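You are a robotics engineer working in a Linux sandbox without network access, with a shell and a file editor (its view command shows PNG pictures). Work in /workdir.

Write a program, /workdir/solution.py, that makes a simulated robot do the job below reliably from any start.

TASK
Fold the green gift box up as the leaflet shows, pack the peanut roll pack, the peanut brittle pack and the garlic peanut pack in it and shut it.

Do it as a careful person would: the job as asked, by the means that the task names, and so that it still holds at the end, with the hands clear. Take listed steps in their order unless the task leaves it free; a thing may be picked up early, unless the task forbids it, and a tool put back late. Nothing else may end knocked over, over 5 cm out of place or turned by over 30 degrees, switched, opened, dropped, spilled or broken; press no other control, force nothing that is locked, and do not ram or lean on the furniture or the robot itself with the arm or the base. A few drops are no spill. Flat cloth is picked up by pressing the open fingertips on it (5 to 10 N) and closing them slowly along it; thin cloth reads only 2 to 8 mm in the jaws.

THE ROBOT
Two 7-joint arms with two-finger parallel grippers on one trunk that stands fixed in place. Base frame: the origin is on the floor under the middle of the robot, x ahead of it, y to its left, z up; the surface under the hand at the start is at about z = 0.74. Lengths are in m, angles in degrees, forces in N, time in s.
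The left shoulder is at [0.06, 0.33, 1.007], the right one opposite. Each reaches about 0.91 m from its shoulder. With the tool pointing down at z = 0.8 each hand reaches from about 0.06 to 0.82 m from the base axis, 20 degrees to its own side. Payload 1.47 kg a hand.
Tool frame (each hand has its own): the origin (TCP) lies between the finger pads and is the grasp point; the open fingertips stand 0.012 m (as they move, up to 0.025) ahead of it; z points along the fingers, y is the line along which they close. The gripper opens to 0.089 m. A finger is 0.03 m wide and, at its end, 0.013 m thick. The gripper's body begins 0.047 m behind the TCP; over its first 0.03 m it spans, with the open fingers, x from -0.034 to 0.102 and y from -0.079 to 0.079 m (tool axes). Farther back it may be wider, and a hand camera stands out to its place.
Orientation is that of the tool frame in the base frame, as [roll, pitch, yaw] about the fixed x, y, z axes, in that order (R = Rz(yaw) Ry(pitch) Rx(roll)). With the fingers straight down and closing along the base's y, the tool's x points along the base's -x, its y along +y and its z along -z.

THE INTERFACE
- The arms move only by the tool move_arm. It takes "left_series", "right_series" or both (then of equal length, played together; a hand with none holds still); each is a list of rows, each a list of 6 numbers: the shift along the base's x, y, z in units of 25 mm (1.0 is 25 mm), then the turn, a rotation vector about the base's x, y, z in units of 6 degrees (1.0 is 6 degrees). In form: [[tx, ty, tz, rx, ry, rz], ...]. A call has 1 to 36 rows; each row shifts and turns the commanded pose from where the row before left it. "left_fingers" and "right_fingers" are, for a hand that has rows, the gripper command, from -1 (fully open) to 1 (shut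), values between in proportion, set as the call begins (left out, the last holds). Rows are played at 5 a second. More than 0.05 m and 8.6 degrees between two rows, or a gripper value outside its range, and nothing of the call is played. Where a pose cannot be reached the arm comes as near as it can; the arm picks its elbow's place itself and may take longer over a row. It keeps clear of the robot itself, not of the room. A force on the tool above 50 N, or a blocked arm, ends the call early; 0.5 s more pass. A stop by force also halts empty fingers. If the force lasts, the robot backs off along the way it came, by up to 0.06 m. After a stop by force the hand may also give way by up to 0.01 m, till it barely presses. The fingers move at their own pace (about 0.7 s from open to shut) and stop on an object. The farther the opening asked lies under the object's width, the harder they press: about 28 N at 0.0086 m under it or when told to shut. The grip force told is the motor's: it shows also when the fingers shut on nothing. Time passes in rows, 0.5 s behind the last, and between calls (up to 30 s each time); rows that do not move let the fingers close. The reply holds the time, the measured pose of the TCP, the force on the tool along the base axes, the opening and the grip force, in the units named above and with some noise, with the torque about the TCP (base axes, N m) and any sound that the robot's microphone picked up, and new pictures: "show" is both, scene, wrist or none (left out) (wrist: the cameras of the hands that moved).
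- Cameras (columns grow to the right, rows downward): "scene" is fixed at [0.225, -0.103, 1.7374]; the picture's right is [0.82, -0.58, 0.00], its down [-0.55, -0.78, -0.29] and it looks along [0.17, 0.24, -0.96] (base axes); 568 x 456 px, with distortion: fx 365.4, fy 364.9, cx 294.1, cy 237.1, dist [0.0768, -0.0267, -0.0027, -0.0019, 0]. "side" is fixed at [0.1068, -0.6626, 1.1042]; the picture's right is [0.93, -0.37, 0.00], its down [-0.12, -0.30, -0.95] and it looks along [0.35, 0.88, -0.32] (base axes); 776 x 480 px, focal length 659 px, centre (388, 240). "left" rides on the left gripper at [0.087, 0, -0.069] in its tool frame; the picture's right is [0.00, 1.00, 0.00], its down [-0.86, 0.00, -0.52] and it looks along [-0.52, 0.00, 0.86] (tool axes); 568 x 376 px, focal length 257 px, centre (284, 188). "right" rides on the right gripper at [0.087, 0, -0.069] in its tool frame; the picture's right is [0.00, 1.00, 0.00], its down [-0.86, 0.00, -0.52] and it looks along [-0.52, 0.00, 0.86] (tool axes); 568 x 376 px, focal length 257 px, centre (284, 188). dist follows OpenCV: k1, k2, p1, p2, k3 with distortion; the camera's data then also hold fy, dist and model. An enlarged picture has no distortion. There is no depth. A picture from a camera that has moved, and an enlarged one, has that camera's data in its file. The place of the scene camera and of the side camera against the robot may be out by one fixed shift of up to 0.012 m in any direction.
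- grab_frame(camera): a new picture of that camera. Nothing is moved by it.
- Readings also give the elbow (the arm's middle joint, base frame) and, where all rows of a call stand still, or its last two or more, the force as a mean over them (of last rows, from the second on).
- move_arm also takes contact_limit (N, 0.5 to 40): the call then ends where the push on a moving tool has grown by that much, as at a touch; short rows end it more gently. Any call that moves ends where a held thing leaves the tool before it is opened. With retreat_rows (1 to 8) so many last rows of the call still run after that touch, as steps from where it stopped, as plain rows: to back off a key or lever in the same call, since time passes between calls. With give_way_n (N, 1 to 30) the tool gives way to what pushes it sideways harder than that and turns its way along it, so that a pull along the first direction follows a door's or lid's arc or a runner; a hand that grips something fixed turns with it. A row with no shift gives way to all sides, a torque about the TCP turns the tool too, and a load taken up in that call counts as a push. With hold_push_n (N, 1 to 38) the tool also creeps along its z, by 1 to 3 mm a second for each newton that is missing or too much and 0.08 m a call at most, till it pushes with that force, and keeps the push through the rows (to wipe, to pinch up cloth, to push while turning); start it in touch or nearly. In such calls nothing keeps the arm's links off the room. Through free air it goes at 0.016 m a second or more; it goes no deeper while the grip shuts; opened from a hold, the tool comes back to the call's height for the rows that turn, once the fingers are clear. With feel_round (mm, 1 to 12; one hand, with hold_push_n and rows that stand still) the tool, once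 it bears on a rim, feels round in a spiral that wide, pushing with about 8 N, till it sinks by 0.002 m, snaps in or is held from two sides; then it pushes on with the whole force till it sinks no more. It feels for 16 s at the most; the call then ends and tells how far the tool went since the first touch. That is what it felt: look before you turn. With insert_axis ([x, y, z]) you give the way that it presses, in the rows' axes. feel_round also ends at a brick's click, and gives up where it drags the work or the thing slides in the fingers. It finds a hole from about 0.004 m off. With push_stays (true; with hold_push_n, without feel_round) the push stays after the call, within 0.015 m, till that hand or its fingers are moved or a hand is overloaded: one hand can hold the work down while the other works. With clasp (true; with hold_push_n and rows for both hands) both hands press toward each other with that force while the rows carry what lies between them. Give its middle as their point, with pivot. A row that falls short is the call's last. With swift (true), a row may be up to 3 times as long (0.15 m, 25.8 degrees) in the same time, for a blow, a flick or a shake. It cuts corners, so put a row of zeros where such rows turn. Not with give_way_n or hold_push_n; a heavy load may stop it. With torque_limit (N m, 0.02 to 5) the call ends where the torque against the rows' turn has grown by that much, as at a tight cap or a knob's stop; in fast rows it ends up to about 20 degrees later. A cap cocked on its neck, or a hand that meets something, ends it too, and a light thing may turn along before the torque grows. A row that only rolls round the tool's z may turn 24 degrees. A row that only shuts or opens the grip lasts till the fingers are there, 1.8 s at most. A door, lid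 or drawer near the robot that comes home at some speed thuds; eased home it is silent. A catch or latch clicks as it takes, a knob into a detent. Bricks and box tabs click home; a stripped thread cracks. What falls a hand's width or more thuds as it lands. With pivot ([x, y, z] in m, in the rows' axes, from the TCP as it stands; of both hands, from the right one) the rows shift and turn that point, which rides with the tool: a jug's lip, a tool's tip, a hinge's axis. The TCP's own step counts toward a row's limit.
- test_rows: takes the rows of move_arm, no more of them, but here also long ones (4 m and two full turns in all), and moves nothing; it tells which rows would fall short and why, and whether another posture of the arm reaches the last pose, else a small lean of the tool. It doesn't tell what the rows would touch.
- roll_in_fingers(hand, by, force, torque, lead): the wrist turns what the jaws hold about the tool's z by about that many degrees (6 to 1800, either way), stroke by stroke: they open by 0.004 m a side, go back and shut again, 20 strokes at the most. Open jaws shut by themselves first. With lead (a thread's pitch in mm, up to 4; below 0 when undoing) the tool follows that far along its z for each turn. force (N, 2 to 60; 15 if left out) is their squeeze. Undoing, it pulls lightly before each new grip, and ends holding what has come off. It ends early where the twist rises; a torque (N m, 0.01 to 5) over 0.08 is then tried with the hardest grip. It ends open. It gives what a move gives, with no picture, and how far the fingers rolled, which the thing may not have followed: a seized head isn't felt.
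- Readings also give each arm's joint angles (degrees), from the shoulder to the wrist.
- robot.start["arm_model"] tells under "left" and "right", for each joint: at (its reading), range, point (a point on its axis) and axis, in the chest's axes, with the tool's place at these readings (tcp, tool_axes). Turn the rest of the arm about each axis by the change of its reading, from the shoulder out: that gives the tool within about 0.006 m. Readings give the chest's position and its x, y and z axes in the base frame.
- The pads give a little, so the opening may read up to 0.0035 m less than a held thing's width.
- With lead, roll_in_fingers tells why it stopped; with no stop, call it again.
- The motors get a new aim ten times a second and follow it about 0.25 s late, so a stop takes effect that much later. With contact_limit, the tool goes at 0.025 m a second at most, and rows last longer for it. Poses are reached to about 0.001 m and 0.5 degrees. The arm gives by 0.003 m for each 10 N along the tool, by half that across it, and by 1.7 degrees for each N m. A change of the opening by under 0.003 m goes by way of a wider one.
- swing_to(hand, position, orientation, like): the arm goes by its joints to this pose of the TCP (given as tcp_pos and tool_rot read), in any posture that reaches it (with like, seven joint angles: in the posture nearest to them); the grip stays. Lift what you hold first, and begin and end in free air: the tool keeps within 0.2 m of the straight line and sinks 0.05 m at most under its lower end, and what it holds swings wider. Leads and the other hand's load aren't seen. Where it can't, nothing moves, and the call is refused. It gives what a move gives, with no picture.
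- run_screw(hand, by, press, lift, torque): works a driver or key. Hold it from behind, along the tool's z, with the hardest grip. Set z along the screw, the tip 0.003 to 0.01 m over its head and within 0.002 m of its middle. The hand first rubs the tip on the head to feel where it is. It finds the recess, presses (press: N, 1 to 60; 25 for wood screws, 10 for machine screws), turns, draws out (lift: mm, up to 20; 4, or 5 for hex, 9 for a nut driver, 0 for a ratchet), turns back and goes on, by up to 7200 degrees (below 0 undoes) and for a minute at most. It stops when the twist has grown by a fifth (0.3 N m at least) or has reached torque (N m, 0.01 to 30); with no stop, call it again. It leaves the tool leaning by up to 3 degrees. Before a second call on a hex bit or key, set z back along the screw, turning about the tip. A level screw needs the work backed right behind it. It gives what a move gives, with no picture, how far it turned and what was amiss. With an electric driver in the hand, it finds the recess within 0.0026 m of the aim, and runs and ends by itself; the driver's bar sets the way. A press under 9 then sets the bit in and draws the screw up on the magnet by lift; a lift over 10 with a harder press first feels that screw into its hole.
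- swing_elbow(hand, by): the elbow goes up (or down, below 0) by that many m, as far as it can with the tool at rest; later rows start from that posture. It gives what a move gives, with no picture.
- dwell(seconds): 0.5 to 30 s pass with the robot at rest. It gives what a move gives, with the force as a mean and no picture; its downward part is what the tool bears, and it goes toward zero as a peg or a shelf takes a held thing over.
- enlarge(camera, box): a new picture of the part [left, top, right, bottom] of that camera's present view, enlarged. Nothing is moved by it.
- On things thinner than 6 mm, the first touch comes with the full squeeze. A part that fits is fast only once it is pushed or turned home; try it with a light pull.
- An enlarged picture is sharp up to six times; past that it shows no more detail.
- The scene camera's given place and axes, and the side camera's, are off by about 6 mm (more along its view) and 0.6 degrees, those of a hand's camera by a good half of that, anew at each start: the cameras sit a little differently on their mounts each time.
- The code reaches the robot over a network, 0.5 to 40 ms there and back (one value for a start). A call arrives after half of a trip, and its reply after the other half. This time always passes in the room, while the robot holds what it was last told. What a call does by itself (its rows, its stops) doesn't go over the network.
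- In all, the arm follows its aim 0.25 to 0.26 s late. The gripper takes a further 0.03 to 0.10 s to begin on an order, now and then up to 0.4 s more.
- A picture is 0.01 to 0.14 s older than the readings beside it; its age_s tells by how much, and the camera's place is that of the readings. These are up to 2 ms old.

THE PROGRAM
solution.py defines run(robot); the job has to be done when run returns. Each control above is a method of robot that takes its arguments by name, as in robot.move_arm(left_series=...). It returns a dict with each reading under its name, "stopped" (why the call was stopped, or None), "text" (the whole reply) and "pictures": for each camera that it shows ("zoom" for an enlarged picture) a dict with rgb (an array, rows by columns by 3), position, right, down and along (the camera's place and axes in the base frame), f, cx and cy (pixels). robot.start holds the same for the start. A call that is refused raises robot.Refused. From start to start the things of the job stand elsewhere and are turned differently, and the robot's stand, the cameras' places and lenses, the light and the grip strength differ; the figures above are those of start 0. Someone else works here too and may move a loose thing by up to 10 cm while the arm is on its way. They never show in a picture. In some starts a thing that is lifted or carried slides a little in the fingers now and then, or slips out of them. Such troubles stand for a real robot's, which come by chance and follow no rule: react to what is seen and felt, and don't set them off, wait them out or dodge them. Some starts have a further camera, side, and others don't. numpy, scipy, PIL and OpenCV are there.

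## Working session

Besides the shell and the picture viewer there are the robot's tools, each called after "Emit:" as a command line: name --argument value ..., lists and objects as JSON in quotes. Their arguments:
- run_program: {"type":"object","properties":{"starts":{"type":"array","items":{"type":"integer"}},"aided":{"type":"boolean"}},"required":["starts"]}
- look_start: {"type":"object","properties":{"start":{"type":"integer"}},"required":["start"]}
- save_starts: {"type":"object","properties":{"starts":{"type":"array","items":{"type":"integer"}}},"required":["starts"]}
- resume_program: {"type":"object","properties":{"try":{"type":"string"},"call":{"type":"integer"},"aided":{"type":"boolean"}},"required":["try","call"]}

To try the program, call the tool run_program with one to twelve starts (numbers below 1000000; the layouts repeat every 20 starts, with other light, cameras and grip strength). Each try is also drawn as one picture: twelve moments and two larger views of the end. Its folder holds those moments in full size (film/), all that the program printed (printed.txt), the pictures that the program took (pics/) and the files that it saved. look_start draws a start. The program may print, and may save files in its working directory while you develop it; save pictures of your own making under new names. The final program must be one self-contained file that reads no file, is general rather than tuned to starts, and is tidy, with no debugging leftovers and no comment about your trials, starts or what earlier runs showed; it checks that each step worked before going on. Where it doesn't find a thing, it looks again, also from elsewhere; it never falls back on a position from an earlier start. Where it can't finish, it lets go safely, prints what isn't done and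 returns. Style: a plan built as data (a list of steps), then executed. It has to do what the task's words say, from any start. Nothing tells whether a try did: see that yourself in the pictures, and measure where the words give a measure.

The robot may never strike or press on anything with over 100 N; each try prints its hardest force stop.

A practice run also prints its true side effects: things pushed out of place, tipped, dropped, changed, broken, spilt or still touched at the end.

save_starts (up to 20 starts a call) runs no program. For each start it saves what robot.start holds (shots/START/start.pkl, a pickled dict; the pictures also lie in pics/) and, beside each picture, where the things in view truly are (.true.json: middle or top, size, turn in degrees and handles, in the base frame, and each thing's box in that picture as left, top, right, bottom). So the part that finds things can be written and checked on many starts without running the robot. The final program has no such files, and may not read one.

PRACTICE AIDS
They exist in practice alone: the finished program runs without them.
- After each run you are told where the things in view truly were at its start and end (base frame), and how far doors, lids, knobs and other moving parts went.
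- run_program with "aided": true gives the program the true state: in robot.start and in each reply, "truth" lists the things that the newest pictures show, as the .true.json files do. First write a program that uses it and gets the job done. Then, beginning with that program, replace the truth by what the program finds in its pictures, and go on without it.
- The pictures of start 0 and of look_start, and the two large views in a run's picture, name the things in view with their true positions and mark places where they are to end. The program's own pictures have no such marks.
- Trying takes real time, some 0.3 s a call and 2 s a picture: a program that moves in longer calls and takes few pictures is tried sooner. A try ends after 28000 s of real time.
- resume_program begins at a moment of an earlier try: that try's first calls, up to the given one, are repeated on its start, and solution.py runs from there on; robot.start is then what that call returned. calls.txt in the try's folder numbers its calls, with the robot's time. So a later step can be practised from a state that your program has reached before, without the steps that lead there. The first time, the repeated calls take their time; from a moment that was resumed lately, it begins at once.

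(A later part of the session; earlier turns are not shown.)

Emit:
run_program --starts '[8,17,2,1,13,3]' --aided true

```text
start 8: the program ran to its end; ended at 1437 s after 656 calls; force stops 3, the hardest at 60 N; side effects: none; picture: runs/059_start8/film.png
truly, at the start (base frame, m): green gift box middle [0.563, 0.14, 0.741], turned -26.0 degrees; peanut roll pack middle [0.61, -0.249, 0.754], turned 152.0 degrees; green gift box inside top [0.564, 0.144, 0.742], turned -26.0 degrees; peanut brittle pack middle [0.569, -0.32, 0.754], turned 149.0 degrees; garlic peanut pack middle [0.527, -0.391, 0.754], turned 146.0 degrees; green gift box left front ear middle [0.425, 0.118, 0.741], turned to -0.0 degrees (shut 90.0, open 0.0); green gift box left outer wall middle [0.453, 0.194, 0.741], turned to -0.0 degrees (shut 90.0, open 0.0); green gift box left wall top middle [0.426, 0.207, 0.741], turned to 0.0 degrees (shut 90.0, open 0.0); green gift box left inner wall middle [0.398, 0.221, 0.741], turned to 0.0 degrees (shut 90.0, open 0.0); green gift box front wall middle [0.527, 0.067, 0.741], turned to 0.0 degrees (shut 90.0, open 0.0); green gift box left back ear middle [0.496, 0.263, 0.741], turned to 0.0 degrees (shut 90.0, open 0.0); snack tray middle [0.569, -0.32, 0.746], turned 150.0 degrees; green gift box back wall middle [0.599, 0.214, 0.741], turned to -0.0 degrees (shut 90.0, open 0.0); green gift box left lid wing middle [0.54, 0.334, 0.741], turned to 0.0 degrees (shut 90.0, open 0.0); green gift box right front ear middle [0.63, 0.017, 0.741], turned to -0.0 degrees (shut 90.0, open 0.0); green gift box lid middle [0.635, 0.286, 0.741], turned to -0.0 degrees (shut 90.0, open 0.0)
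truly, at the end (base frame, m): green gift box middle [0.386, -0.002, 0.741], turned -74.0 degrees; peanut roll pack middle [0.367, 0.056, 0.752], turned -166.0 degrees; green gift box inside top [0.39, -0.001, 0.742], turned -74.0 degrees; peanut brittle pack middle [0.398, -0.066, 0.752], turned -161.0 degrees; garlic peanut pack middle [0.383, -0.005, 0.752], turned -162.0 degrees; green gift box tuck flap middle [0.397, 0.001, 0.891], turned to 104.5 degrees (shut 90.0, open 0.0); green gift box right lid wing middle [0.435, -0.086, 0.848], turned to 64.3 degrees (shut 90.0, open 0.0); green gift box left lid wing middle [0.384, 0.095, 0.848], turned to 64.9 degrees (shut 90.0, open 0.0); green gift box lid middle [0.428, 0.01, 0.85], turned to 8.4 degrees (shut 90.0, open 0.0); green gift box right wall top middle [0.411, -0.09, 0.798], turned to 94.1 degrees (shut 90.0, open 0.0); green gift box front wall middle [0.332, -0.017, 0.769], turned to 85.0 degrees (shut 90.0, open 0.0); green gift box right front ear middle [0.38, -0.099, 0.77], turned to 89.4 degrees (shut 90.0, open 0.0); green gift box left wall top middle [0.361, 0.086, 0.798], turned to 94.6 degrees (shut 90.0, open 0.0); green gift box right inner wall middle [0.41, -0.087, 0.77], turned to 85.9 degrees (shut 90.0, open 0.0); green gift box right outer wall middle [0.412, -0.092, 0.77], turned to 89.6 degrees (shut 90.0, open 0.0); green gift box left back ear middle [0.39, 0.094, 0.767], turned to 89.5 degrees (shut 90.0, open 0.0)
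truly, parts that move: green gift box left front ear turns from 90 (shut) to 0 (open) degrees: -0 at the start, -8.2 to 172 on the way, 89.4 at the end; green gift box left outer wall turns from 90 (shut) to 0 (open) degrees: -0 at the start, -0.1 to 93.1 on the way, 89.6 at the end; green gift box left wall top turns from 90 (shut) to 0 (open) degrees: 0 at the start, -3.1 to 94.9 on the way, 94.6 at the end; green gift box left inner wall turns from 90 (shut) to 0 (open) degrees: 0 at the start, 0 to 139.5 on the way, 85.5 at the end; green gift box front wall turns from 90 (shut) to 0 (open) degrees: 0 at the start, 0 to 147.6 on the way, 85 at the end; green gift box left back ear turns from 90 (shut) to 0 (open) degrees: 0 at the start, -11.5 to 149.3 on the way, 89.5 at the end; green gift box back wall turns from 90 (shut) to 0 (open) degrees: -0 at the start, -0.1 to 149.7 on the way, 91.2 at the end; green gift box left lid wing turns from 90 (shut) to 0 (open) degrees: 0 at the start, 0 to 121.5 on the way, 64.9 at the end
survey q0.99 [563. 140. -26.] (array([0.1, 0.2]), np.float64(-0.1))
29 moveboxto   
52 raisefrontwall   
73 standtuckflap   
96 raisebackwall  L=19 T=0 RW=0 
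111 creasbackwall  L=20 
123 moveboxto  F=70 B=73 T=5 
143 foldleftears  L=16 T=47 LW=23 RW=0 
156 moveboxto  T=47 
175 foldleftears  LFE=90 
192 foldrightears  T=59 LFE=89 RFE=29 RW=0 
215 standleftinner  T=59 LFE=89 RFE=29 
233 raiseleftouter  T=58 LFE=90 LW=23 RFE=29 
257 standrightinner  T=58 LFE=90 LW=23 RFE=29 
278 raiserightouter  L=16 LFE=89 LO=49 LW=23 
311 rollrightinner  T=48 LFE=90 LO=49 RW=0 
324 moveboxto  T=48 LO=49 LI=29 
348 rollleftinner  T=48 
361 moveboxto  T=48 
384 putrollpack   
407 putbrittpack   
418 makeroombetwe  T=70 
441 putgarlipack   
457 foldrightlid   
473 foldrightlid   
489 foldrightlid  RW=72 
505 foldrightlid   
523 foldleftlid  LW=72 
541 foldleftlid  LW=72 
559 foldleftlid   
577 foldleftlid   
603 shutlid  L=9 RW=69 
630 shutlid  LT=94 RT=94 RI=86 
Trying to shut the lid: stopped in row 6 (left hand): the force on the tool passed its limit at 60 N (the readings are from after the stop); the commanded pose is now the measured one.
655 shutlid  L=8 LT=95 RT=94 RI=86 
Stopped: I could not shut the lid. Not done: shut the lid.
END 656 t=1437 real=2680

start 17: the program ran to its end; ended at 314 s after 159 calls; force stops 0; side effects: none; picture: runs/059_start17/film.png
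truly, at the start (base frame, m): green gift box middle [0.363, 0.29, 0.741], turned -78.0 degrees; peanut roll pack middle [0.455, -0.16, 0.754], turned -3.0 degrees; green gift box inside top [0.367, 0.291, 0.742], turned -78.0 degrees; peanut brittle pack middle [0.463, -0.079, 0.754], turned -6.0 degrees; garlic peanut pack middle [0.471, 0.003, 0.754], turned -9.0 degrees; green gift box back wall middle [0.443, 0.307, 0.741], turned to -0.0 degrees (shut 90.0, open 0.0); green gift box lid middle [0.522, 0.323, 0.741], turned to -0.0 degrees (shut 90.0, open 0.0); green gift box left back ear middle [0.419, 0.418, 0.741], turned to 0.0 degrees (shut 90.0, open 0.0); green gift box right back ear middle [0.465, 0.195, 0.741], turned to 0.0 degrees (shut 90.0, open 0.0); green gift box left lid wing middle [0.502, 0.427, 0.741], turned to 0.0 degrees (shut 90.0, open 0.0); green gift box left outer wall middle [0.338, 0.41, 0.741], turned to -0.0 degrees (shut 90.0, open 0.0); green gift box right lid wing middle [0.545, 0.219, 0.741], turned to 0.0 degrees (shut 90.0, open 0.0); snack tray middle [0.463, -0.079, 0.746], turned -5.0 degrees; green gift box right outer wall middle [0.388, 0.171, 0.741], turned to -0.0 degrees (shut 90.0, open 0.0); green gift box front wall middle [0.283, 0.274, 0.741], turned to 0.0 degrees (shut 90.0, open 0.0); green gift box tuck flap middle [0.599, 0.339, 0.741], turned to -0.0 degrees (shut 90.0, open 0.0)
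truly, at the end (base frame, m): green gift box middle [0.357, 0.294, 0.741], turned -80.0 degrees; peanut roll pack middle [0.454, -0.162, 0.754], turned -2.0 degrees; green gift box inside top [0.361, 0.295, 0.742], turned -80.0 degrees; peanut brittle pack middle [0.461, -0.08, 0.754], turned -6.0 degrees; garlic peanut pack middle [0.467, 0.001, 0.754], turned -8.0 degrees; green gift box right front ear middle [0.299, 0.168, 0.75], turned to 0.1 degrees (shut 90.0, open 0.0); green gift box left lid wing middle [0.499, 0.428, 0.741], turned to 0.2 degrees (shut 90.0, open 0.0); green gift box lid middle [0.517, 0.323, 0.741], turned to -0.1 degrees (shut 90.0, open 0.0); green gift box front wall middle [0.278, 0.28, 0.75], turned to 18.6 degrees (shut 90.0, open 0.0); green gift box left back ear middle [0.415, 0.421, 0.741], turned to 0.0 degrees (shut 90.0, open 0.0); green gift box right outer wall middle [0.378, 0.174, 0.741], turned to -0.0 degrees (shut 90.0, open 0.0); green gift box back wall middle [0.437, 0.309, 0.741], turned to 0.0 degrees (shut 90.0, open 0.0); green gift box right wall top middle [0.384, 0.144, 0.741], turned to 0.0 degrees (shut 90.0, open 0.0); green gift box tuck flap middle [0.593, 0.337, 0.741], turned to -0.1 degrees (shut 90.0, open 0.0); green gift box right inner wall middle [0.389, 0.114, 0.741], turned to 0.0 degrees (shut 90.0, open 0.0); green gift box left outer wall middle [0.335, 0.414, 0.741], turned to 0.0 degrees (shut 90.0, open 0.0)
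truly, parts that move: green gift box back wall turns from 90 (shut) to 0 (open) degrees: -0 at the start, -0 to -0 on the way, 0 at the end; green gift box lid turns from 90 (shut) to 0 (open) degrees: -0 at the start, -0.5 to 0.3 on the way, -0.1 at the end; green gift box left back ear turns from 90 (shut) to 0 (open) degrees: 0 at the start, 0 to 0.3 on the way, 0 at the end; green gift box right back ear turns from 90 (shut) to 0 (open) degrees: 0 at the start, 0 to 0 on the way, 0 at the end; green gift box left lid wing turns from 90 (shut) to 0 (open) degrees: 0 at the start, 0 to 0.2 on the way, 0.2 at the end; green gift box left outer wall turns from 90 (shut) to 0 (open) degrees: -0 at the start, -0 to 0.1 on the way, 0 at the end; green gift box right lid wing turns from 90 (shut) to 0 (open) degrees: 0 at the start, 0 to 0.2 on the way, 0.2 at the end; green gift box right outer wall turns from 90 (shut) to 0 (open) degrees: -0 at the start, -0 to 0.1 on the way, -0 at the end
survey q0.99 [363. 290. -78.] (array([-0.2,  0.4]), np.float64(-0.3))
Trying to move the box to a handy place for the long walls: a pose is out of reach.
28 moveboxto   
Trying to move the box to a handy place for the long walls: a pose is out of reach.
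41 moveboxto   
Trying to move the box to a handy place for the long walls: a pose is out of reach.
54 moveboxto   
Trying to move the box to a handy place for the long walls: a pose is out of reach.
75 moveboxto   
Trying to raise the front wall: a pose is out of reach.
106 raisefrontwall   
Trying to raise the front wall: a pose is out of reach.
119 raisefrontwall   
Trying to raise the front wall: a pose is out of reach.
132 raisefrontwall   
Trying to raise the front wall: a pose is out of reach.
145 raisefrontwall   
Trying to raise the front wall: a pose is out of reach.
158 raisefrontwall   
Stopped: I could not raise the front wall. Not done: raise the front wall; raise the back wall; crease the back wall; fold the left ears in; fold the right ears in; raise the left outer wall; raise the right outer wall; roll the right inner wall over till its tabs click; roll the left inner wall over till its tabs click; put the roll pack in the box; put the brittle pack in the box; put the garlic pack in the box; fold the tuck flap; shut the lid.
END 159 t=314 real=511

start 2: the program ran to its end; ended at 312 s after 153 calls; force stops 0; side effects: none; picture: runs/059_start2/film.png
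truly, at the start (base frame, m): green gift box middle [0.407, 0.302, 0.741], turned -94.0 degrees; peanut roll pack middle [0.55, -0.041, 0.754], turned 136.0 degrees; green gift box inside top [0.411, 0.302, 0.742], turned -94.0 degrees; peanut brittle pack middle [0.492, -0.099, 0.754], turned 133.0 degrees; garlic peanut pack middle [0.433, -0.156, 0.754], turned 130.0 degrees; snack tray middle [0.492, -0.099, 0.746], turned 134.0 degrees; green gift box right inner wall middle [0.393, 0.119, 0.741], turned to 0.0 degrees (shut 90.0, open 0.0); green gift box right outer wall middle [0.397, 0.18, 0.741], turned to -0.0 degrees (shut 90.0, open 0.0); green gift box right front ear middle [0.318, 0.194, 0.741], turned to -0.0 degrees (shut 90.0, open 0.0); green gift box right wall top middle [0.395, 0.15, 0.741], turned to 0.0 degrees (shut 90.0, open 0.0); green gift box front wall middle [0.325, 0.308, 0.741], turned to 0.0 degrees (shut 90.0, open 0.0); green gift box right back ear middle [0.478, 0.182, 0.741], turned to 0.0 degrees (shut 90.0, open 0.0); green gift box back wall middle [0.489, 0.296, 0.741], turned to -0.0 degrees (shut 90.0, open 0.0); large pastry sheet middle [0.744, -0.17, 0.756]; green gift box right lid wing middle [0.562, 0.183, 0.741], turned to 0.0 degrees (shut 90.0, open 0.0); green gift box lid middle [0.569, 0.289, 0.741], turned to -0.0 degrees (shut 90.0, open 0.0)
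truly, at the end (base frame, m): green gift box middle [0.404, 0.303, 0.741], turned -96.0 degrees; peanut roll pack middle [0.571, -0.059, 0.754], turned 129.0 degrees; green gift box inside top [0.408, 0.303, 0.742], turned -96.0 degrees; peanut brittle pack middle [0.506, -0.109, 0.754], turned 126.0 degrees; garlic peanut pack middle [0.441, -0.158, 0.754], turned 123.0 degrees; green gift box left back ear middle [0.497, 0.408, 0.741], turned to -0.0 degrees (shut 90.0, open 0.0); green gift box right front ear middle [0.312, 0.199, 0.741], turned to 0.0 degrees (shut 90.0, open 0.0); green gift box left lid wing middle [0.579, 0.391, 0.741], turned to 0.0 degrees (shut 90.0, open 0.0); green gift box back wall middle [0.486, 0.294, 0.741], turned to -0.0 degrees (shut 90.0, open 0.0); green gift box left outer wall middle [0.418, 0.425, 0.741], turned to 0.0 degrees (shut 90.0, open 0.0); green gift box right wall top middle [0.388, 0.152, 0.741], turned to 0.0 degrees (shut 90.0, open 0.0); green gift box right outer wall middle [0.391, 0.182, 0.741], turned to -0.0 degrees (shut 90.0, open 0.0); green gift box left wall top middle [0.421, 0.455, 0.741], turned to 0.0 degrees (shut 90.0, open 0.0); green gift box right inner wall middle [0.384, 0.121, 0.741], turned to 0.0 degrees (shut 90.0, open 0.0); green gift box lid middle [0.566, 0.286, 0.741], turned to 0.0 degrees (shut 90.0, open 0.0); green gift box left inner wall middle [0.424, 0.485, 0.741], turned to -0.0 degrees (shut 90.0, open 0.0)
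truly, parts that move: green gift box right inner wall turns from 90 (shut) to 0 (open) degrees: 0 at the start, 0 to 0 on the way, 0 at the end; green gift box right outer wall turns from 90 (shut) to 0 (open) degrees: -0 at the start, -0 to -0 on the way, -0 at the end; green gift box right front ear turns from 90 (shut) to 0 (open) degrees: -0 at the start, -0 to -0 on the way, 0 at the end; green gift box right wall top turns from 90 (shut) to 0 (open) degrees: 0 at the start, 0 to 0 on the way, 0 at the end; green gift box front wall turns from 90 (shut) to 0 (open) degrees: 0 at the start, 0 to 0 on the way, 0 at the end; green gift box right back ear turns from 90 (shut) to 0 (open) degrees: 0 at the start, -0.1 to 0 on the way, 0 at the end; green gift box back wall turns from 90 (shut) to 0 (open) degrees: -0 at the start, -0 to -0 on the way, -0 at the end; green gift box right lid wing turns from 90 (shut) to 0 (open) degrees: 0 at the start, 0 to 0 on the way, 0 at the end
survey q1.00 [407. 302. -94.] (array([-0.2,  0.5]), np.float64(-0.5))
Trying to move the box to a handy place for the long walls: a pose is out of reach.
28 moveboxto   
Trying to move the box to a handy place for the long walls: a pose is out of reach.
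41 moveboxto   
Trying to move the box to a handy place for the long walls: a pose is out of reach.
62 moveboxto   
Trying to move the box to a handy place for the long walls: a pose is out of reach.
87 moveboxto   
Trying to raise the front wall: a pose is out of reach.
100 raisefrontwall   
Trying to raise the front wall: a pose is out of reach.
113 raisefrontwall   
Trying to raise the front wall: a pose is out of reach.
126 raisefrontwall   
Trying to raise the front wall: a pose is out of reach.
139 raisefrontwall   
Trying to raise the front wall: a pose is out of reach.
152 raisefrontwall   
Stopped: I could not raise the front wall. Not done: raise the front wall; raise the back wall; crease the back wall; fold the left ears in; fold the right ears in; raise the left outer wall; raise the right outer wall; roll the right inner wall over till its tabs click; roll the left inner wall over till its tabs click; put the roll pack in the box; put the brittle pack in the box; put the garlic pack in the box; fold the tuck flap; shut the lid.
END 153 t=312 real=543

start 1: the program ran to its end; ended at 1374 s after 652 calls; force stops 0; side effects: gb goods was pushed out of place; picture: runs/059_start1/film.png
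truly, at the start (base frame, m): green gift box middle [0.328, 0.211, 0.741], turned -109.0 degrees; peanut roll pack middle [0.349, -0.26, 0.754], turned -21.0 degrees; green gift box inside top [0.332, 0.21, 0.742], turned -109.0 degrees; peanut brittle pack middle [0.381, -0.184, 0.754], turned -24.0 degrees; garlic peanut pack middle [0.414, -0.109, 0.754], turned -27.0 degrees; snack tray middle [0.381, -0.184, 0.746], turned -23.0 degrees; green gift box back wall middle [0.405, 0.185, 0.741], turned to -0.0 degrees (shut 90.0, open 0.0); green gift box lid middle [0.482, 0.159, 0.741], turned to -0.0 degrees (shut 90.0, open 0.0); green gift box right lid wing middle [0.449, 0.058, 0.741], turned to 0.0 degrees (shut 90.0, open 0.0); green gift box right back ear middle [0.367, 0.077, 0.741], turned to 0.0 degrees (shut 90.0, open 0.0); green gift box tuck flap middle [0.555, 0.133, 0.741], turned to -0.0 degrees (shut 90.0, open 0.0); green gift box left lid wing middle [0.518, 0.259, 0.741], turned to 0.0 degrees (shut 90.0, open 0.0); green gift box left back ear middle [0.441, 0.293, 0.741], turned to 0.0 degrees (shut 90.0, open 0.0); green gift box right outer wall middle [0.288, 0.096, 0.741], turned to -0.0 degrees (shut 90.0, open 0.0); green gift box right wall top middle [0.278, 0.067, 0.741], turned to 0.0 degrees (shut 90.0, open 0.0); green gift box left outer wall middle [0.367, 0.327, 0.741], turned to -0.0 degrees (shut 90.0, open 0.0)
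truly, at the end (base frame, m): green gift box middle [0.491, 0.135, 0.741], turned -75.0 degrees; peanut roll pack middle [0.478, 0.192, 0.752], turned -166.0 degrees; green gift box inside top [0.495, 0.136, 0.742], turned -75.0 degrees; peanut brittle pack middle [0.506, 0.08, 0.752], turned -167.0 degrees; garlic peanut pack middle [0.492, 0.137, 0.752], turned 15.0 degrees; green gift box tuck flap middle [0.436, 0.121, 0.851], turned to 50.1 degrees (shut 90.0, open 0.0); green gift box lid middle [0.501, 0.138, 0.828], turned to 54.5 degrees (shut 90.0, open 0.0); green gift box left lid wing middle [0.466, 0.217, 0.811], turned to 88.0 degrees (shut 90.0, open 0.0); green gift box left wall top middle [0.468, 0.224, 0.798], turned to 86.7 degrees (shut 90.0, open 0.0); green gift box left back ear middle [0.497, 0.231, 0.768], turned to 89.5 degrees (shut 90.0, open 0.0); green gift box right lid wing middle [0.51, 0.052, 0.811], turned to 90.1 degrees (shut 90.0, open 0.0); green gift box left inner wall middle [0.469, 0.221, 0.77], turned to 92.6 degrees (shut 90.0, open 0.0); green gift box left outer wall middle [0.468, 0.226, 0.77], turned to 89.5 degrees (shut 90.0, open 0.0); green gift box back wall middle [0.543, 0.149, 0.77], turned to 90.5 degrees (shut 90.0, open 0.0); green gift box left front ear middle [0.436, 0.215, 0.77], turned to 89.4 degrees (shut 90.0, open 0.0); green gift box right wall top middle [0.515, 0.047, 0.798], turned to 83.9 degrees (shut 90.0, open 0.0)
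truly, parts that move: green gift box back wall turns from 90 (shut) to 0 (open) degrees: -0 at the start, -0.2 to 151.6 on the way, 90.5 at the end; green gift box lid turns from 90 (shut) to 0 (open) degrees: -0 at the start, -58.4 to 87.6 on the way, 54.5 at the end; green gift box right lid wing turns from 90 (shut) to 0 (open) degrees: 0 at the start, 0 to 151.2 on the way, 90.1 at the end; green gift box right back ear turns from 90 (shut) to 0 (open) degrees: 0 at the start, -13.7 to 154.5 on the way, 89.5 at the end; green gift box tuck flap turns from 90 (shut) to 0 (open) degrees: -0 at the start, -35 to 143.9 on the way, 50.1 at the end; green gift box left lid wing turns from 90 (shut) to 0 (open) degrees: 0 at the start, -1 to 145.8 on the way, 88 at the end; green gift box left back ear turns from 90 (shut) to 0 (open) degrees: 0 at the start, -13.7 to 157.5 on the way, 89.5 at the end; green gift box right outer wall turns from 90 (shut) to 0 (open) degrees: -0 at the start, -1.8 to 90.5 on the way, 89.5 at the end
survey q1.00 [ 328.  212. -109.] (array([0.5, 1.3]), np.float64(0.1))
29 moveboxto   
45 moveboxto   
68 raisefrontwall   
89 standtuckflap   
112 raisebackwall q0.63 L=8 T=7 LW=0 
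128 creasbackwall  T=6 
140 moveboxto  T=6 
159 foldleftears   
172 moveboxto   
188 foldleftears   
201 moveboxto   
217 foldleftears  LFE=90 
230 moveboxto  LFE=90 
248 foldrightears  LFE=89 RFE=26 
271 standleftinner  LFE=89 RFE=26 
289 raiseleftouter   
310 standrightinner   
331 raiserightouter   
344 moveboxto  LO=51 LI=30 
377 rollrightinner  LO=51 
390 moveboxto   
415 rollleftinner   
428 moveboxto   
454 putrollpack   
480 putbrittpack   
491 makeroombetwe   
514 putgarlipack   
530 foldrightlid  LW=-1 
548 foldleftlid  LW=87 
Trying to fold the tuck flap: a pose is out of reach.
564 foldtuckflap  LW=87 
577 foldtuckflap  T=74 
604 shutlid  L=54 T=59 
Trying to fold the tuck flap: a pose is out of reach.
614 foldtuckflap  L=54 T=59 LW=88 
Trying to fold the tuck flap: a pose is out of reach.
624 foldtuckflap   
651 shutlid   
Stopped: I could not fold the tuck flap. Not done: shut the lid.
END 652 t=1374 real=2524

start 13: the program ran to its end; ended at 934 s after 443 calls; force stops 1, the hardest at 50 N; side effects: none; picture: runs/059_start13/film.png
truly, at the start (base frame, m): green gift box middle [0.382, -0.005, 0.741], turned -121.0 degrees; peanut roll pack middle [0.512, -0.275, 0.755], turned 113.0 degrees; green gift box inside top [0.385, -0.007, 0.742], turned -121.0 degrees; peanut brittle pack middle [0.435, -0.304, 0.755], turned 110.0 degrees; garlic peanut pack middle [0.358, -0.333, 0.755], turned 107.0 degrees; green gift box left outer wall middle [0.445, 0.099, 0.741], turned to 0.0 degrees (shut 90.0, open 0.0); green gift box left back ear middle [0.51, 0.051, 0.741], turned to -0.0 degrees (shut 90.0, open 0.0); green gift box left wall top middle [0.461, 0.126, 0.741], turned to 0.0 degrees (shut 90.0, open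 0.0); green gift box left inner wall middle [0.477, 0.152, 0.741], turned to 0.0 degrees (shut 90.0, open 0.0); green gift box back wall middle [0.452, -0.048, 0.741], turned to 0.0 degrees (shut 90.0, open 0.0); green gift box left front ear middle [0.373, 0.135, 0.741], turned to 0.0 degrees (shut 90.0, open 0.0); green gift box left lid wing middle [0.577, 0.0, 0.741], turned to -0.0 degrees (shut 90.0, open 0.0); green gift box front wall middle [0.312, 0.038, 0.741], turned to 0.0 degrees (shut 90.0, open 0.0); green gift box lid middle [0.521, -0.09, 0.741], turned to -0.1 degrees (shut 90.0, open 0.0); green gift box right back ear middle [0.391, -0.144, 0.741], turned to -0.0 degrees (shut 90.0, open 0.0); green gift box right outer wall middle [0.318, -0.109, 0.741], turned to -0.0 degrees (shut 90.0, open 0.0)
truly, at the end (base frame, m): green gift box middle [0.495, 0.115, 0.741], turned -97.0 degrees; peanut roll pack middle [0.512, -0.275, 0.754], turned 113.0 degrees; green gift box inside top [0.499, 0.115, 0.742], turned -97.0 degrees; peanut brittle pack middle [0.435, -0.304, 0.754], turned 110.0 degrees; garlic peanut pack middle [0.358, -0.332, 0.754], turned 107.0 degrees; green gift box tuck flap middle [0.63, 0.098, 0.909], turned to 5.9 degrees (shut 90.0, open 0.0); green gift box left lid wing middle [0.611, 0.207, 0.84], turned to -1.5 degrees (shut 90.0, open 0.0); green gift box left inner wall middle [0.513, 0.263, 0.808], turned to 28.6 degrees (shut 90.0, open 0.0); green gift box lid middle [0.597, 0.102, 0.839], turned to -1.3 degrees (shut 90.0, open 0.0); green gift box right inner wall middle [0.481, 0.008, 0.798], turned to 73.8 degrees (shut 90.0, open 0.0); green gift box left wall top middle [0.512, 0.252, 0.78], turned to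 1.0 degrees (shut 90.0, open 0.0); green gift box left back ear middle [0.551, 0.205, 0.775], turned to 77.3 degrees (shut 90.0, open 0.0); green gift box right front ear middle [0.444, 0.023, 0.773], turned to 72.8 degrees (shut 90.0, open 0.0); green gift box right wall top middle [0.478, -0.017, 0.785], turned to 35.5 degrees (shut 90.0, open 0.0); green gift box left front ear middle [0.468, 0.21, 0.773], turned to 89.0 degrees (shut 90.0, open 0.0); green gift box left outer wall middle [0.509, 0.229, 0.76], turned to 40.7 degrees (shut 90.0, open 0.0)
truly, parts that move: green gift box left outer wall turns from 90 (shut) to 0 (open) degrees: 0 at the start, -0.1 to 93.3 on the way, 40.7 at the end; green gift box left back ear turns from 90 (shut) to 0 (open) degrees: -0 at the start, -0.4 to 154.1 on the way, 77.3 at the end; green gift box left wall top turns from 90 (shut) to 0 (open) degrees: 0 at the start, -3.2 to 13.2 on the way, 1 at the end; green gift box left inner wall turns from 90 (shut) to 0 (open) degrees: 0 at the start, 0 to 83.1 on the way, 28.6 at the end; green gift box back wall turns from 90 (shut) to 0 (open) degrees: 0 at the start, -0.1 to 77.1 on the way, 63.8 at the end; green gift box left front ear turns from 90 (shut) to 0 (open) degrees: 0 at the start, -11.8 to 172 on the way, 89 at the end; green gift box left lid wing turns from 90 (shut) to 0 (open) degrees: -0 at the start, -1.5 to 0.2 on the way, -1.5 at the end; green gift box front wall turns from 90 (shut) to 0 (open) degrees: 0 at the start, -0.1 to 150.9 on the way, 74.7 at the end
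survey q1.00 [ 381.   -4. -121.] (array([-1.2,  0.9]), np.float64(-0.3))
32 moveboxto   
Trying to move the box to a handy place for the long walls: stopped in row 3 (right hand): the force on the tool passed its limit at 50 N (the readings are from after the stop); the commanded pose is now the measured one.
51 moveboxto   
73 raisefrontwall   
95 standtuckflap   
118 raisebackwall  B=64 L=1 RO=0 
132 moveboxto  B=59 L=1 T=7 LO=0 RW=0 
151 foldleftears   
164 moveboxto   
180 foldleftears   
196 foldleftears   
209 moveboxto   
225 foldleftears  LFE=89 
243 foldrightears  LFE=89 RFE=6 
256 moveboxto  LFE=89 RFE=6 
278 standleftinner  LFE=89 RFE=6 
296 raiseleftouter  LFE=89 RFE=6 
316 standrightinner  LFE=89 RFE=6 
337 raiserightouter  LFE=89 RFE=53 
369 rollrightinner  LFE=89 LO=48 RFE=74 RI=72 
382 moveboxto  LFE=89 RI=72 
412 rollrightinner  LFE=89 RT=35 RI=74 
442 rollrightinner  LFE=89 RT=36 RI=74 
Stopped: I could not roll the right inner wall over till its tabs click. Not done: roll the right inner wall over till its tabs click; roll the left inner wall over till its tabs click; put the roll pack in the box; put the brittle pack in the box; put the garlic pack in the box; fold the tuck flap; shut the lid.
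END 443 t=934 real=1697

start 3: the program ran to its end; ended at 873 s after 399 calls; force stops 1, the hardest at 53 N; side effects: none; picture: runs/059_start3/film.png
truly, at the start (base frame, m): green gift box middle [0.397, 0.196, 0.741], turned -76.0 degrees; peanut roll pack middle [0.473, -0.286, 0.754], turned 52.0 degrees; green gift box inside top [0.401, 0.197, 0.742], turned -76.0 degrees; peanut brittle pack middle [0.411, -0.233, 0.754], turned 49.0 degrees; garlic peanut pack middle [0.348, -0.179, 0.754], turned 46.0 degrees; snack tray middle [0.411, -0.233, 0.746], turned 50.0 degrees; green gift box right outer wall middle [0.428, 0.078, 0.741], turned to -0.0 degrees (shut 90.0, open 0.0); green gift box back wall middle [0.477, 0.216, 0.741], turned to -0.0 degrees (shut 90.0, open 0.0); green gift box right back ear middle [0.504, 0.105, 0.741], turned to 0.0 degrees (shut 90.0, open 0.0); green gift box right wall top middle [0.435, 0.048, 0.741], turned to 0.0 degrees (shut 90.0, open 0.0); green gift box front wall middle [0.318, 0.175, 0.741], turned to 0.0 degrees (shut 90.0, open 0.0); green gift box right front ear middle [0.348, 0.065, 0.741], turned to -0.0 degrees (shut 90.0, open 0.0); green gift box right inner wall middle [0.443, 0.018, 0.741], turned to 0.0 degrees (shut 90.0, open 0.0); green gift box lid middle [0.555, 0.236, 0.741], turned to -0.0 degrees (shut 90.0, open 0.0); green gift box right lid wing middle [0.583, 0.134, 0.741], turned to 0.0 degrees (shut 90.0, open 0.0); green gift box left back ear middle [0.447, 0.326, 0.741], turned to 0.0 degrees (shut 90.0, open 0.0)
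truly, at the end (base frame, m): green gift box middle [0.498, 0.026, 0.741], turned -85.0 degrees; peanut roll pack middle [0.473, -0.286, 0.754], turned 52.0 degrees; green gift box inside top [0.502, 0.026, 0.742], turned -85.0 degrees; peanut brittle pack middle [0.411, -0.233, 0.754], turned 49.0 degrees; garlic peanut pack middle [0.348, -0.179, 0.754], turned 46.0 degrees; green gift box tuck flap middle [0.549, 0.03, 0.928], turned to 5.7 degrees (shut 90.0, open 0.0); green gift box left lid wing middle [0.543, 0.136, 0.852], turned to -1.3 degrees (shut 90.0, open 0.0); green gift box lid middle [0.551, 0.03, 0.85], turned to -0.1 degrees (shut 90.0, open 0.0); green gift box right lid wing middle [0.56, -0.076, 0.852], turned to 0.1 degrees (shut 90.0, open 0.0); green gift box left inner wall middle [0.486, 0.178, 0.785], turned to 50.8 degrees (shut 90.0, open 0.0); green gift box right wall top middle [0.506, -0.065, 0.798], turned to 84.6 degrees (shut 90.0, open 0.0); green gift box left back ear middle [0.521, 0.118, 0.768], turned to 90.6 degrees (shut 90.0, open 0.0); gift box leaflet middle [0.768, 0.102, 0.873], turned -93.0 degrees; green gift box front wall middle [0.445, 0.021, 0.769], turned to 91.3 degrees (shut 90.0, open 0.0); green gift box right front ear middle [0.476, -0.068, 0.767], turned to 89.5 degrees (shut 90.0, open 0.0); green gift box left front ear middle [0.461, 0.114, 0.767], turned to 88.1 degrees (shut 90.0, open 0.0)
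truly, parts that move: green gift box right outer wall turns from 90 (shut) to 0 (open) degrees: -0 at the start, -0.7 to 90.5 on the way, 89.6 at the end; green gift box back wall turns from 90 (shut) to 0 (open) degrees: -0 at the start, -0.2 to 150.9 on the way, 90.1 at the end; green gift box right back ear turns from 90 (shut) to 0 (open) degrees: 0 at the start, -12.9 to 153.9 on the way, 89.5 at the end; green gift box right wall top turns from 90 (shut) to 0 (open) degrees: 0 at the start, -3.1 to 87.5 on the way, 84.6 at the end; green gift box front wall turns from 90 (shut) to 0 (open) degrees: 0 at the start, 0 to 149.6 on the way, 91.3 at the end; green gift box right front ear turns from 90 (shut) to 0 (open) degrees: -0 at the start, -10.8 to 172 on the way, 89.5 at the end; green gift box right inner wall turns from 90 (shut) to 0 (open) degrees: 0 at the start, 0 to 138.1 on the way, 95.8 at the end; green gift box lid turns from 90 (shut) to 0 (open) degrees: -0 at the start, -1.5 to 9 on the way, -0.1 at the end
survey q1.00 [399. 196. -76.] (array([2.2, 0.1]), np.float64(0.2))
29 moveboxto   
45 moveboxto   
67 raisefrontwall   
89 standtuckflap   
111 raisebackwall  LW=0 
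127 creasbackwall  T=6 
139 moveboxto   
158 foldleftears  T=6 LFE=88 LW=0 RW=0 
176 foldrightears  T=6 LFE=88 
197 standleftinner  T=6 LFE=88 
215 raiseleftouter  T=6 LFE=88 
236 standrightinner  T=6 LFE=88 
257 raiserightouter  T=6 LFE=88 
270 moveboxto  LFE=88 LO=51 LI=28 
303 rollrightinner  L=-2 T=6 LO=51 RW=0 
316 moveboxto  L=-1 T=6 
342 rollleftinner  T=6 LI=73 
Trying to roll the left inner wall over till its tabs click: stopped in row 8 (left hand): the force on the tool passed its limit at 53 N (the readings are from after the stop); the commanded pose is now the measured one.
371 rollleftinner  LI=35 
398 rollleftinner  LFE=88 LI=51 
Stopped: I could not roll the left inner wall over till its tabs click. Not done: roll the left inner wall over till its tabs click; put the roll pack in the box; put the brittle pack in the box; put the garlic pack in the box; fold the tuck flap; shut the lid.
END 399 t=873 real=1557
```

```bash
cd /workdir; cut -c1-210 runs/059_start8/log.txt | grep -v "^   \. .* \(handle\|stood\|upright\|atop\|over\|pinched\|press\) " | head -150
```

```text
# 14 move the box to a handy place for the long walls t=27 real=40
 > 29 look q0.98 [471. 110. -50.] moved [0.3 0.9] 0 LFE5 |  E[1.  0.2] 0  
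# 29 raise the front wall t=64 real=107
 > 52 look q0.99 [471. 111. -50.] moved [-0.5  0.7] 0 F76 |  E[0.5 1. ] 0  
# 52 stand the tuck flap up t=118 real=214
 > 73 look q0.99 [477. 118. -49.] moved [-1.2  9.5] 1 F76 T64 |  E[ 0.9 -0.1] 0  
# 73 raise the back wall t=167 real=320
   !! 88 stopped in row 4 (right hand): the held thing left the tool; the commanded pose is now the measured one
 > 96 look q0.87 [482. 119. -49.] moved [1.8 3.8] 0 F77 B54 L15 T14 |  E[0.8 0. ] 0 L=19 T=0 RW=0 
# 96 crease the back wall t=220 real=438
 > 111 look q0.77 [480. 117. -48.] moved [ 0.6 -3.1] 1 F70 B74 L23 T6 |  E[0.5 0.4] 0 L=20 
# 111 move the box to a handy place for the sides t=264 real=529
 > 123 look q0.75 [545.  61. -89.] moved [-0.9  4.6] 1 F66 B76 L18 RFE-5 RBE8 RO-8 RI9 |  E[1.2 4.6] 1 F=70 B=73 T=5 
# 123 fold the left ears in t=287 real=572
   !! 129 stopped in row 5 (right hand): the held thing left the tool; the commanded pose is now the measured one
 > 143 look q0.78 [566.  23. -76.] moved [38.2 20.4] 13 F64 B71 L23 T13 LBE50 RBE10 RO-6 RI7 |  E[0.7 2.4] 1 L=16 T=47 LW=23 RW=0 
# 143 move the box to a handy place for the sides t=338 real=666
 > 156 look q0.91 [541.  60. -90.] moved [0.4 0.7] -0 F64 B67 L18 T43 LBE51 LW21 RBE5 |  E[0.4 0.7] 1 T=47 
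# 156 fold the left ears in t=362 real=700
 > 175 look q0.95 [550.  55. -96.] moved [4.7 9.7] -6 F59 B60 L19 T62 LFE73 LBE80 LI-4 LW26 RBE4 |  E[0.2 0.3] 1 LFE=90 
# 175 fold the right ears in t=414 real=787
 > 192 look q0.78 [566.  90. -91.] moved [-36.3  11.8] 6 F71 B63 L17 T63 LFE73 LBE80 LW26 RFE72 RBE81 RW4 |  E[0.4 0.1] 0 T=59 LFE=89 RFE=29 RW=0 
# 192 stand the left inner wall up t=459 real=877
 > 215 look q0.78 [566.  91. -91.] moved [-1.  -0.4] -0 F71 B65 L15 T64 LFE73 LBE80 LI44 LW26 RFE72 RBE80 |  E[0.4 0.7] 0 T=59 LFE=89 RFE=29 
# 215 raise the left outer wall t=506 real=967
 > 233 look q0.74 [567.  92. -89.] moved [-1.2  1. ] 1 F71 B62 L17 T62 LFE73 LBE80 LO41 LI33 LW36 RFE71 RBE81 RI4 |  E[0.2 0.8] 1 T=58 LFE=90 LW=23 RFE=29 
# 233 stand the right inner wall up t=542 real=1025
 > 257 look q0.76 [567.  90. -89.] moved [1.8 0.3] 0 F70 B62 L18 T61 LFE73 LBE79 LO51 LI32 LW38 RFE47 RBE82 RI45 |  E[1.1 1.1] -0 T=58 LFE=90 LW=23 RFE=29 
# 257 raise the right outer wall t=591 real=1130
   !! 264 stopped in row 3 (left hand): the held thing left the tool; the commanded pose is now the measured one
 > 278 look q0.90 [567.  88. -90.] moved [1.7 0.1] -1 F59 B58 L20 T59 LFE73 LBE80 LO54 LI25 LW26 RFE52 RBE82 RO37 RI34 |  E[0.7 0.2] 0 L=16 LFE=89 LO=49 LW=23 
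# 278 roll the right inner wall over till its tabs click t=637 real=1208
   !! 293 stopped in row 4 (right hand): the held thing left the tool; the commanded pose is now the measured one
   !! 301 heard: click, click
   . 301 pressed [-1  0  3] [ 9 -9 38] [-90   1  54] [89 31 18] 54.0 6.4
 > 311 look q0.77 [578.  95. -96.] moved [-6.3 10.6] -6 F86 B84 T54 LFE73 LO55 LI26 LW18 RW5 |  E[-0.7 -0.4] -0 T=48 LFE=90 LO=49 RW=0 
# 311 move the box to a handy place for the left tabs t=694 real=1325
 > 324 look q0.83 [511. -41. -90.] moved [0.6 0.9] 0 F86 B83 T53 LFE73 LO57 LI21 LW19 |  E[0.6 0.9] 0 T=48 LO=49 LI=29 
# 324 roll the left inner wall over till its tabs click t=719 real=1359
   !! 338 heard: click, click
   . 338 pressed [-8 -8 32] [2 0 0] [-90  28  19] [ 91 -13  31] 6.6 7.0
 > 348 look q0.88 [510. -40. -90.] moved [-0.1 -0.5] 0 F86 B84 T53 LW21 |  E[0.5 1.4] 0 T=48 
# 348 move the box to a handy place for packing t=771 real=1443
 > 361 look q0.89 [475.  39. -85.] moved [1.  4.5] -0 F86 B84 T52 LW20 |  E[0.7 1.5] -0 T=48 
# 361 put the roll pack in the box t=793 real=1475
   pack 364 roll [ 616.1 -268.6] 153 m0.91 h0.02 ([0.613, -0.268, 0.754], 150.0, 0)
   pack 367 roll [ 613.5 -268.4] 150 m0.96 h0.02 ([0.613, -0.268, 0.754], 150.0, 0)
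   . 371 lifted [0 0 1] [ 0 -1  0] [-293   -6  280] [320 112 100] 88.8 39.0
     held [('roll', array([-0.2,  0.8, 20.3]), 0)]
   . 375 above [-1  1  0] [-1  0  0] [-293   -6  280] [-43   2  78] 88.8 39.0
     held [('roll', array([-0.2,  0.4, 20.8]), 9)]
   . 378 seated [-1  1 -1] [ 0 -1  2] [-293   -7  280] [-45   4  12] 88.8 39.0
 > 384 look q0.88 [480.  39. -87.] moved [0.6 5. ] -2 F86 B84 T60 LW19 |  E[-0.2  1.6] 0  [('r', [-42, 1, 12], 91, 0)]
# 384 put the brittle pack in the box t=826 real=1533
   pack 387 brittle [ 572.  -340.3] 147 m0.94 h0.02 ([0.57, -0.338, 0.754], 147.0, 0)
   pack 390 brittle [ 570.3 -337.7] 147 m0.96 h0.02 ([0.57, -0.338, 0.754], 147.0, 0)
   . 394 lifted [ 0 -1  0] [-1 -1  0] [-291  -13  279] [382  68 101] 88.8 39.6
     held [('brittle', array([-0.2, -0.1, 22.4]), 0)]
   . 398 above [0 1 1] [0 0 0] [-291  -13  279] [46  3 79] 88.8 39.6
     held [('brittle', array([-0.1,  0. , 22.6]), 9)]
   . 401 seated [0 0 0] [ 0 -1  1] [-291  -13  279] [44  4 13] 88.8 39.6
 > 407 look q0.92 [501.  39. -80.] moved [ 1.5 21. ] 6 F86 B84 T85 LW19 |  E[1.1 0.5] -0  [('r', [-42, 1, 12], 91, 0), ('b', [41, -4, 12], 86, 0)]
# 407 make room between the packs t=861 real=1592
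 > 418 look q0.91 [506.  40. -80.] moved [0.  5.8] 0 F86 B84 T74 LW19 |  E[0.2 1.4] 0 T=70 [('r', [-57, 3, 12], 88, 0), ('b', [61, -2, 12], 91, 0)]
# 418 put the garlic pack in the box t=878 real=1622
   pack 421 garlic [ 527.7 -409.4] 142 m0.91 h0.02 ([0.526, -0.407, 0.754], 144.0, 0)
   pack 424 garlic [ 526.4 -407.6] 144 m0.95 h0.02 ([0.526, -0.407, 0.754], 144.0, 0)
   . 428 lifted [1 0 0] [-1  0  0] [-290   23  280] [443 -59  99] 88.8 39.6
     held [('peanut', array([-2.1, -0.3, 20.4]), 0)]
   . 432 above [0 0 0] [ 1  0 -1] [-290   23  280] [ 0  2 75] 88.8 39.6
     held [('peanut', array([-2.2, -0.4, 20.2]), 0)]
   . 435 seated [1 0 0] [ 0 -1  2] [-290   23  280] [0 3 7] 88.8 39.6
 > 441 look q0.90 [506.  39. -80.] moved [ 0.6 -0.4] 0 F86 B84 T90 LW20 |  E[0.8 1. ] 0  [('r', [-58, 3, 12], 88, 0), ('b', [60, -2, 12], 91, 0), ('p', [-1, 5, 12], 90, 0)]
# 441 fold the right lid wing t=912 real=1682
   . 449 wing [-12   3   2] [12 -3 -2] [-38  65 147] [ 67  32 117] 4.7 0.2
 > 457 look q0.91 [512.  37. -80.] moved [3.6 5.5] -1 F86 B84 L7 T105 LW18 RW75 |  E[0.4 1.1] -0  [('r', [-57, 0, 12], 88, 0), ('b', [62, -4, 12], 93, 0), ('p', [2, 1, 12], 92, 0)]
# 457 fold the right lid wing t=958 real=1775
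   . 465 wing [-10   3   0] [ 9 -3 -1] [-37  63 145] [ 66  31 115] 4.9 0.0
 > 473 look q0.90 [518.  37. -81.] moved [0.3 5.5] -0 F86 B84 L7 T105 LW18 RW75 |  E[0.8 1.5] 0  [('r', [-57, -1, 12], 89, 0), ('b', [62, -5, 12], 93, 0), ('p', [3, 0, 12], 92, 0)]
# 473 fold the right lid wing t=998 real=1848
   . 481 wing [-9  2  1] [10 -2 -2] [-38  62 146] [ 64  29 115] 4.8 0.2
 > 489 look q0.89 [521.  39. -81.] moved [-0.7  3.5] -1 F86 B85 L6 T105 LW18 RW75 |  E[1.3 0.7] -0 RW=72 [('r', [-57, -2, 12], 88, 0), ('b', [62, -5, 12], 93, 0), ('p', [3, -1, 12], 92, 0)]
# 489 fold the right lid wing t=1036 real=1920
   . 497 wing [-11   2   0] [11 -3 -2] [-38  64 146] [ 65  33 117] 4.6 0.0
 > 505 look q0.90 [526.  40. -82.] moved [-0.1  5.5] -0 F86 B84 L7 T105 LW18 RW74 |  E[0.5 1.3] 0  [('r', [-58, -4, 12], 89, 0), ('b', [63, -6, 12], 93, 0), ('p', [2, -2, 12], 93, 0)]
# 505 fold the left lid wing t=1074 real=1987
   . 514 wing [-10  -3  -1] [9 2 2] [-66  30 116] [ 39  64 147] 0.1 4.8
 > 523 look q0.91 [531.  42. -81.] moved [-1.2  4.7] 1 F86 B84 L7 T105 LW76 RW73 |  E[0.5 0.8] 0 LW=72 [('r', [-57, -4, 12], 89, 0), ('b', [62, -7, 12], 93, 0), ('p', [3, -2, 12], 92, 0)]
# 523 fold the left lid wing t=1127 real=2082
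   . 532 wing [-8 -4 -2] [9 3 0] [-66  29 118] [ 39  62 146] 0.0 4.8
 > 541 look q0.91 [535.  41. -80.] moved [0.8 3.7] 1 F86 B85 L6 T105 LW75 RW74 |  E[0.6 0.5] 0 LW=72 [('r', [-57, -4, 12], 89, 0), ('b', [62, -7, 12], 93, 0), ('p', [3, -3, 12], 92, 0)]
# 541 fold the left lid wing t=1173 real=2158
   . 550 wing [-9 -3 -1] [11  3  1] [-66  31 115] [ 40  62 146] 0.2 4.7
 > 559 look q0.92 [539.  43. -79.] moved [-0.3  4.5] 1 F86 B85 L7 T105 LW75 RW74 |  E[0.7 0.9] 0  [('r', [-58, -6, 12], 88, 0), ('b', [62, -8, 12], 93, 0), ('p', [3, -5, 12], 92, 0)]
# 559 fold the left lid wing t=1221 real=2231
   . 568 wing [-9 -3 -1] [9 2 1] [-66  30 115] [ 38  64 146] 0.0 4.9
 > 577 look q0.91 [545.  46. -78.] moved [-1.9  6.6] 1 F85 B86 L4 T104 LW75 RW74 |  E[0.6 1.1] -0  [('r', [-58, -7, 12], 89, 0), ('b', [62, -9, 12], 93, 0), ('p', [1, -7, 12], 91, 0)]
# 577 shut the lid t=1268 real=2307
   . 582 lid caught [0 0 1] [-1  0  0] [-20  46 154] [ 91 -20  34] 27.6 6.7
   . 586 lid free [ 0  1 -1] [1 0 1] [-20  23 143] [191 -44 151] 39.8 30.0
   . 587 lid [0 0 1] [0 0 0] [-20  -5 115] [190 -44 151] 39.8 30.0
   . 588 lid [0 1 2] [1 1 0] [-20 -11  99] [190 -44 151] 40.7 30.0
   . 589 lid [0 3 8] [0 0 0] [-19 -17  85] [191 -44 151] 40.8 30.0
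   . 590 lid [ 0  3 12] [0 1 0] [-18 -22  81] [191 -44 151] 40.3 30.0
   . 595 home [-1 -1  8] [0 0 0] [-16 -50  86] [191 -44 151] 74.0 30.0
   . 597 let go [1 0 0] [0 1 1] [-17 -50 123] [191 -44 151] 74.0 30.0
      LBE=90 LI=87 LT=92 LW=70 LO=90 LFE=89 B=90 L=9 T=104 F=85 RW=69
 > 603 look q0.86 [489.  28. -77.] moved [  5.8 -58.4] 1 F85 B89 L12 T102 LW68 RW74 |  E[2.3 0.8] -0 L=9 RW=69 [('r', [-61, -4, 12], 89, 0), ('b', [62, -7, 12], 93, 0), ('p', [0, -4, 12], 92, 0)]
# 603 shut the lid t=1332 real=2445
   . 608 lid caught [0 0 0] [ 1  0 -1] [-21  26 153] [ 91 -20  34] 27.8 7.0
   . 612 lid free [0 0 0] [1 0 0] [-20  22 143] [192 -45 150] 39.7 30.0
   . 613 lid [2 0 1] [0 0 0] [-20  -5 114] [192 -45 150] 39.9 30.0
   . 614 lid [1 2 3] [0 0 1] [-19 -11 100] [192 -45 150] 40.7 30.0
   . 615 lid [-2  3  8] [ 0  0 -1] [-20 -17  83] [192 -45 150] 40.4 30.0
   . 616 lid [-3  5 12] [ 1  1 -1] [-20 -20  81] [192 -45 150] 41.9 30.0
   !! 621 stopped in row 3 (left hand): the force on the tool passed its limit at 53 N (the readings are from after the stop); the commanded pose is now the measured one
   . 621 home [ 0 -1  5] [0 0 0] [-15 -49  86] [192 -45 150] 79.5 30.0
   . 623 let go [0 0 0] [0 0 1] [-15 -50 123] [192 -45 150] 76.3 30.0
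      LBE=90 LI=86 LT=94 LW=67 LO=90 B=91 L=9 T=104 F=85 RW=67 RT=94
 > 630 look q0.86 [434.  13. -76.] moved [  2.1 -56.7] 1 F85 B90 L11 T103 LW67 RW69 |  E[1.  1.2] -0 LT=94 RT=94 RI=86 [('r', [-61, -3, 12], 88, 0), ('b', [64, -7, 12], 93, 0), ('p', [2, -3, 12], 92, 0)]
# 630 shut the lid t=1398 real=2589
   . 635 lid caught [0 0 0] [0 0 0] [-20  27 153] [ 90 -20  33] 27.6 6.8
   . 639 lid free [ 0  0 -1] [ 1  0 -1] [-20  22 144] [191 -43 150] 39.7 30.2
   . 640 lid [-1  0  1] [ 1  0 -1] [-20  -4 115] [191 -43 150] 39.9 30.2
   . 641 lid [-1  1  1] [-1  0  0] [-21 -11  99] [191 -43 150] 39.9 30.2
   . 642 lid [-1  3  7] [ 1 -1  0] [-20 -16  83] [191 -43 150] 40.4 30.2
   . 643 lid [-2  1 13] [0 0 0] [-19 -20  81] [191 -43 150] 41.7 30.2
   !! 647 stopped in row 6 (left hand): the force on the tool passed its limit at 60 N (the readings are from after the stop); the commanded pose is now the measured one
   . 647 halt [ 0 -2  7] [0 1 0] [-15 -47  84] [191 -43 150] 86.6 30.2 [114.  14. -69. 133.  14.  40. 141.] [ -87.   55.  115.  149.  -69.   59. -123.]
      LBE=90 LI=86 LT=95 LW=65 LO=90 LFE=89 B=91 L=19 T=109 F=85 RW=64
   !! 650 stopped in row 3 (left hand): the force on the tool passed its limit at 55 N (the readings are from after the stop); the commanded pose is now the measured one
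 > 655 look q0.87 [387.  -2. -74.] moved [  3.3 -49.7] 2 F84 B88 L13 T102 LW66 RW66 |  E[0.2 1. ] 0 L=8 LT=95 RT=94 RI=86 [('r', [-61, -3, 12], 88, 0), ('b', [65, -7, 12], 93, 0), ('p', [2, -5, 12], 92, 0)]
```

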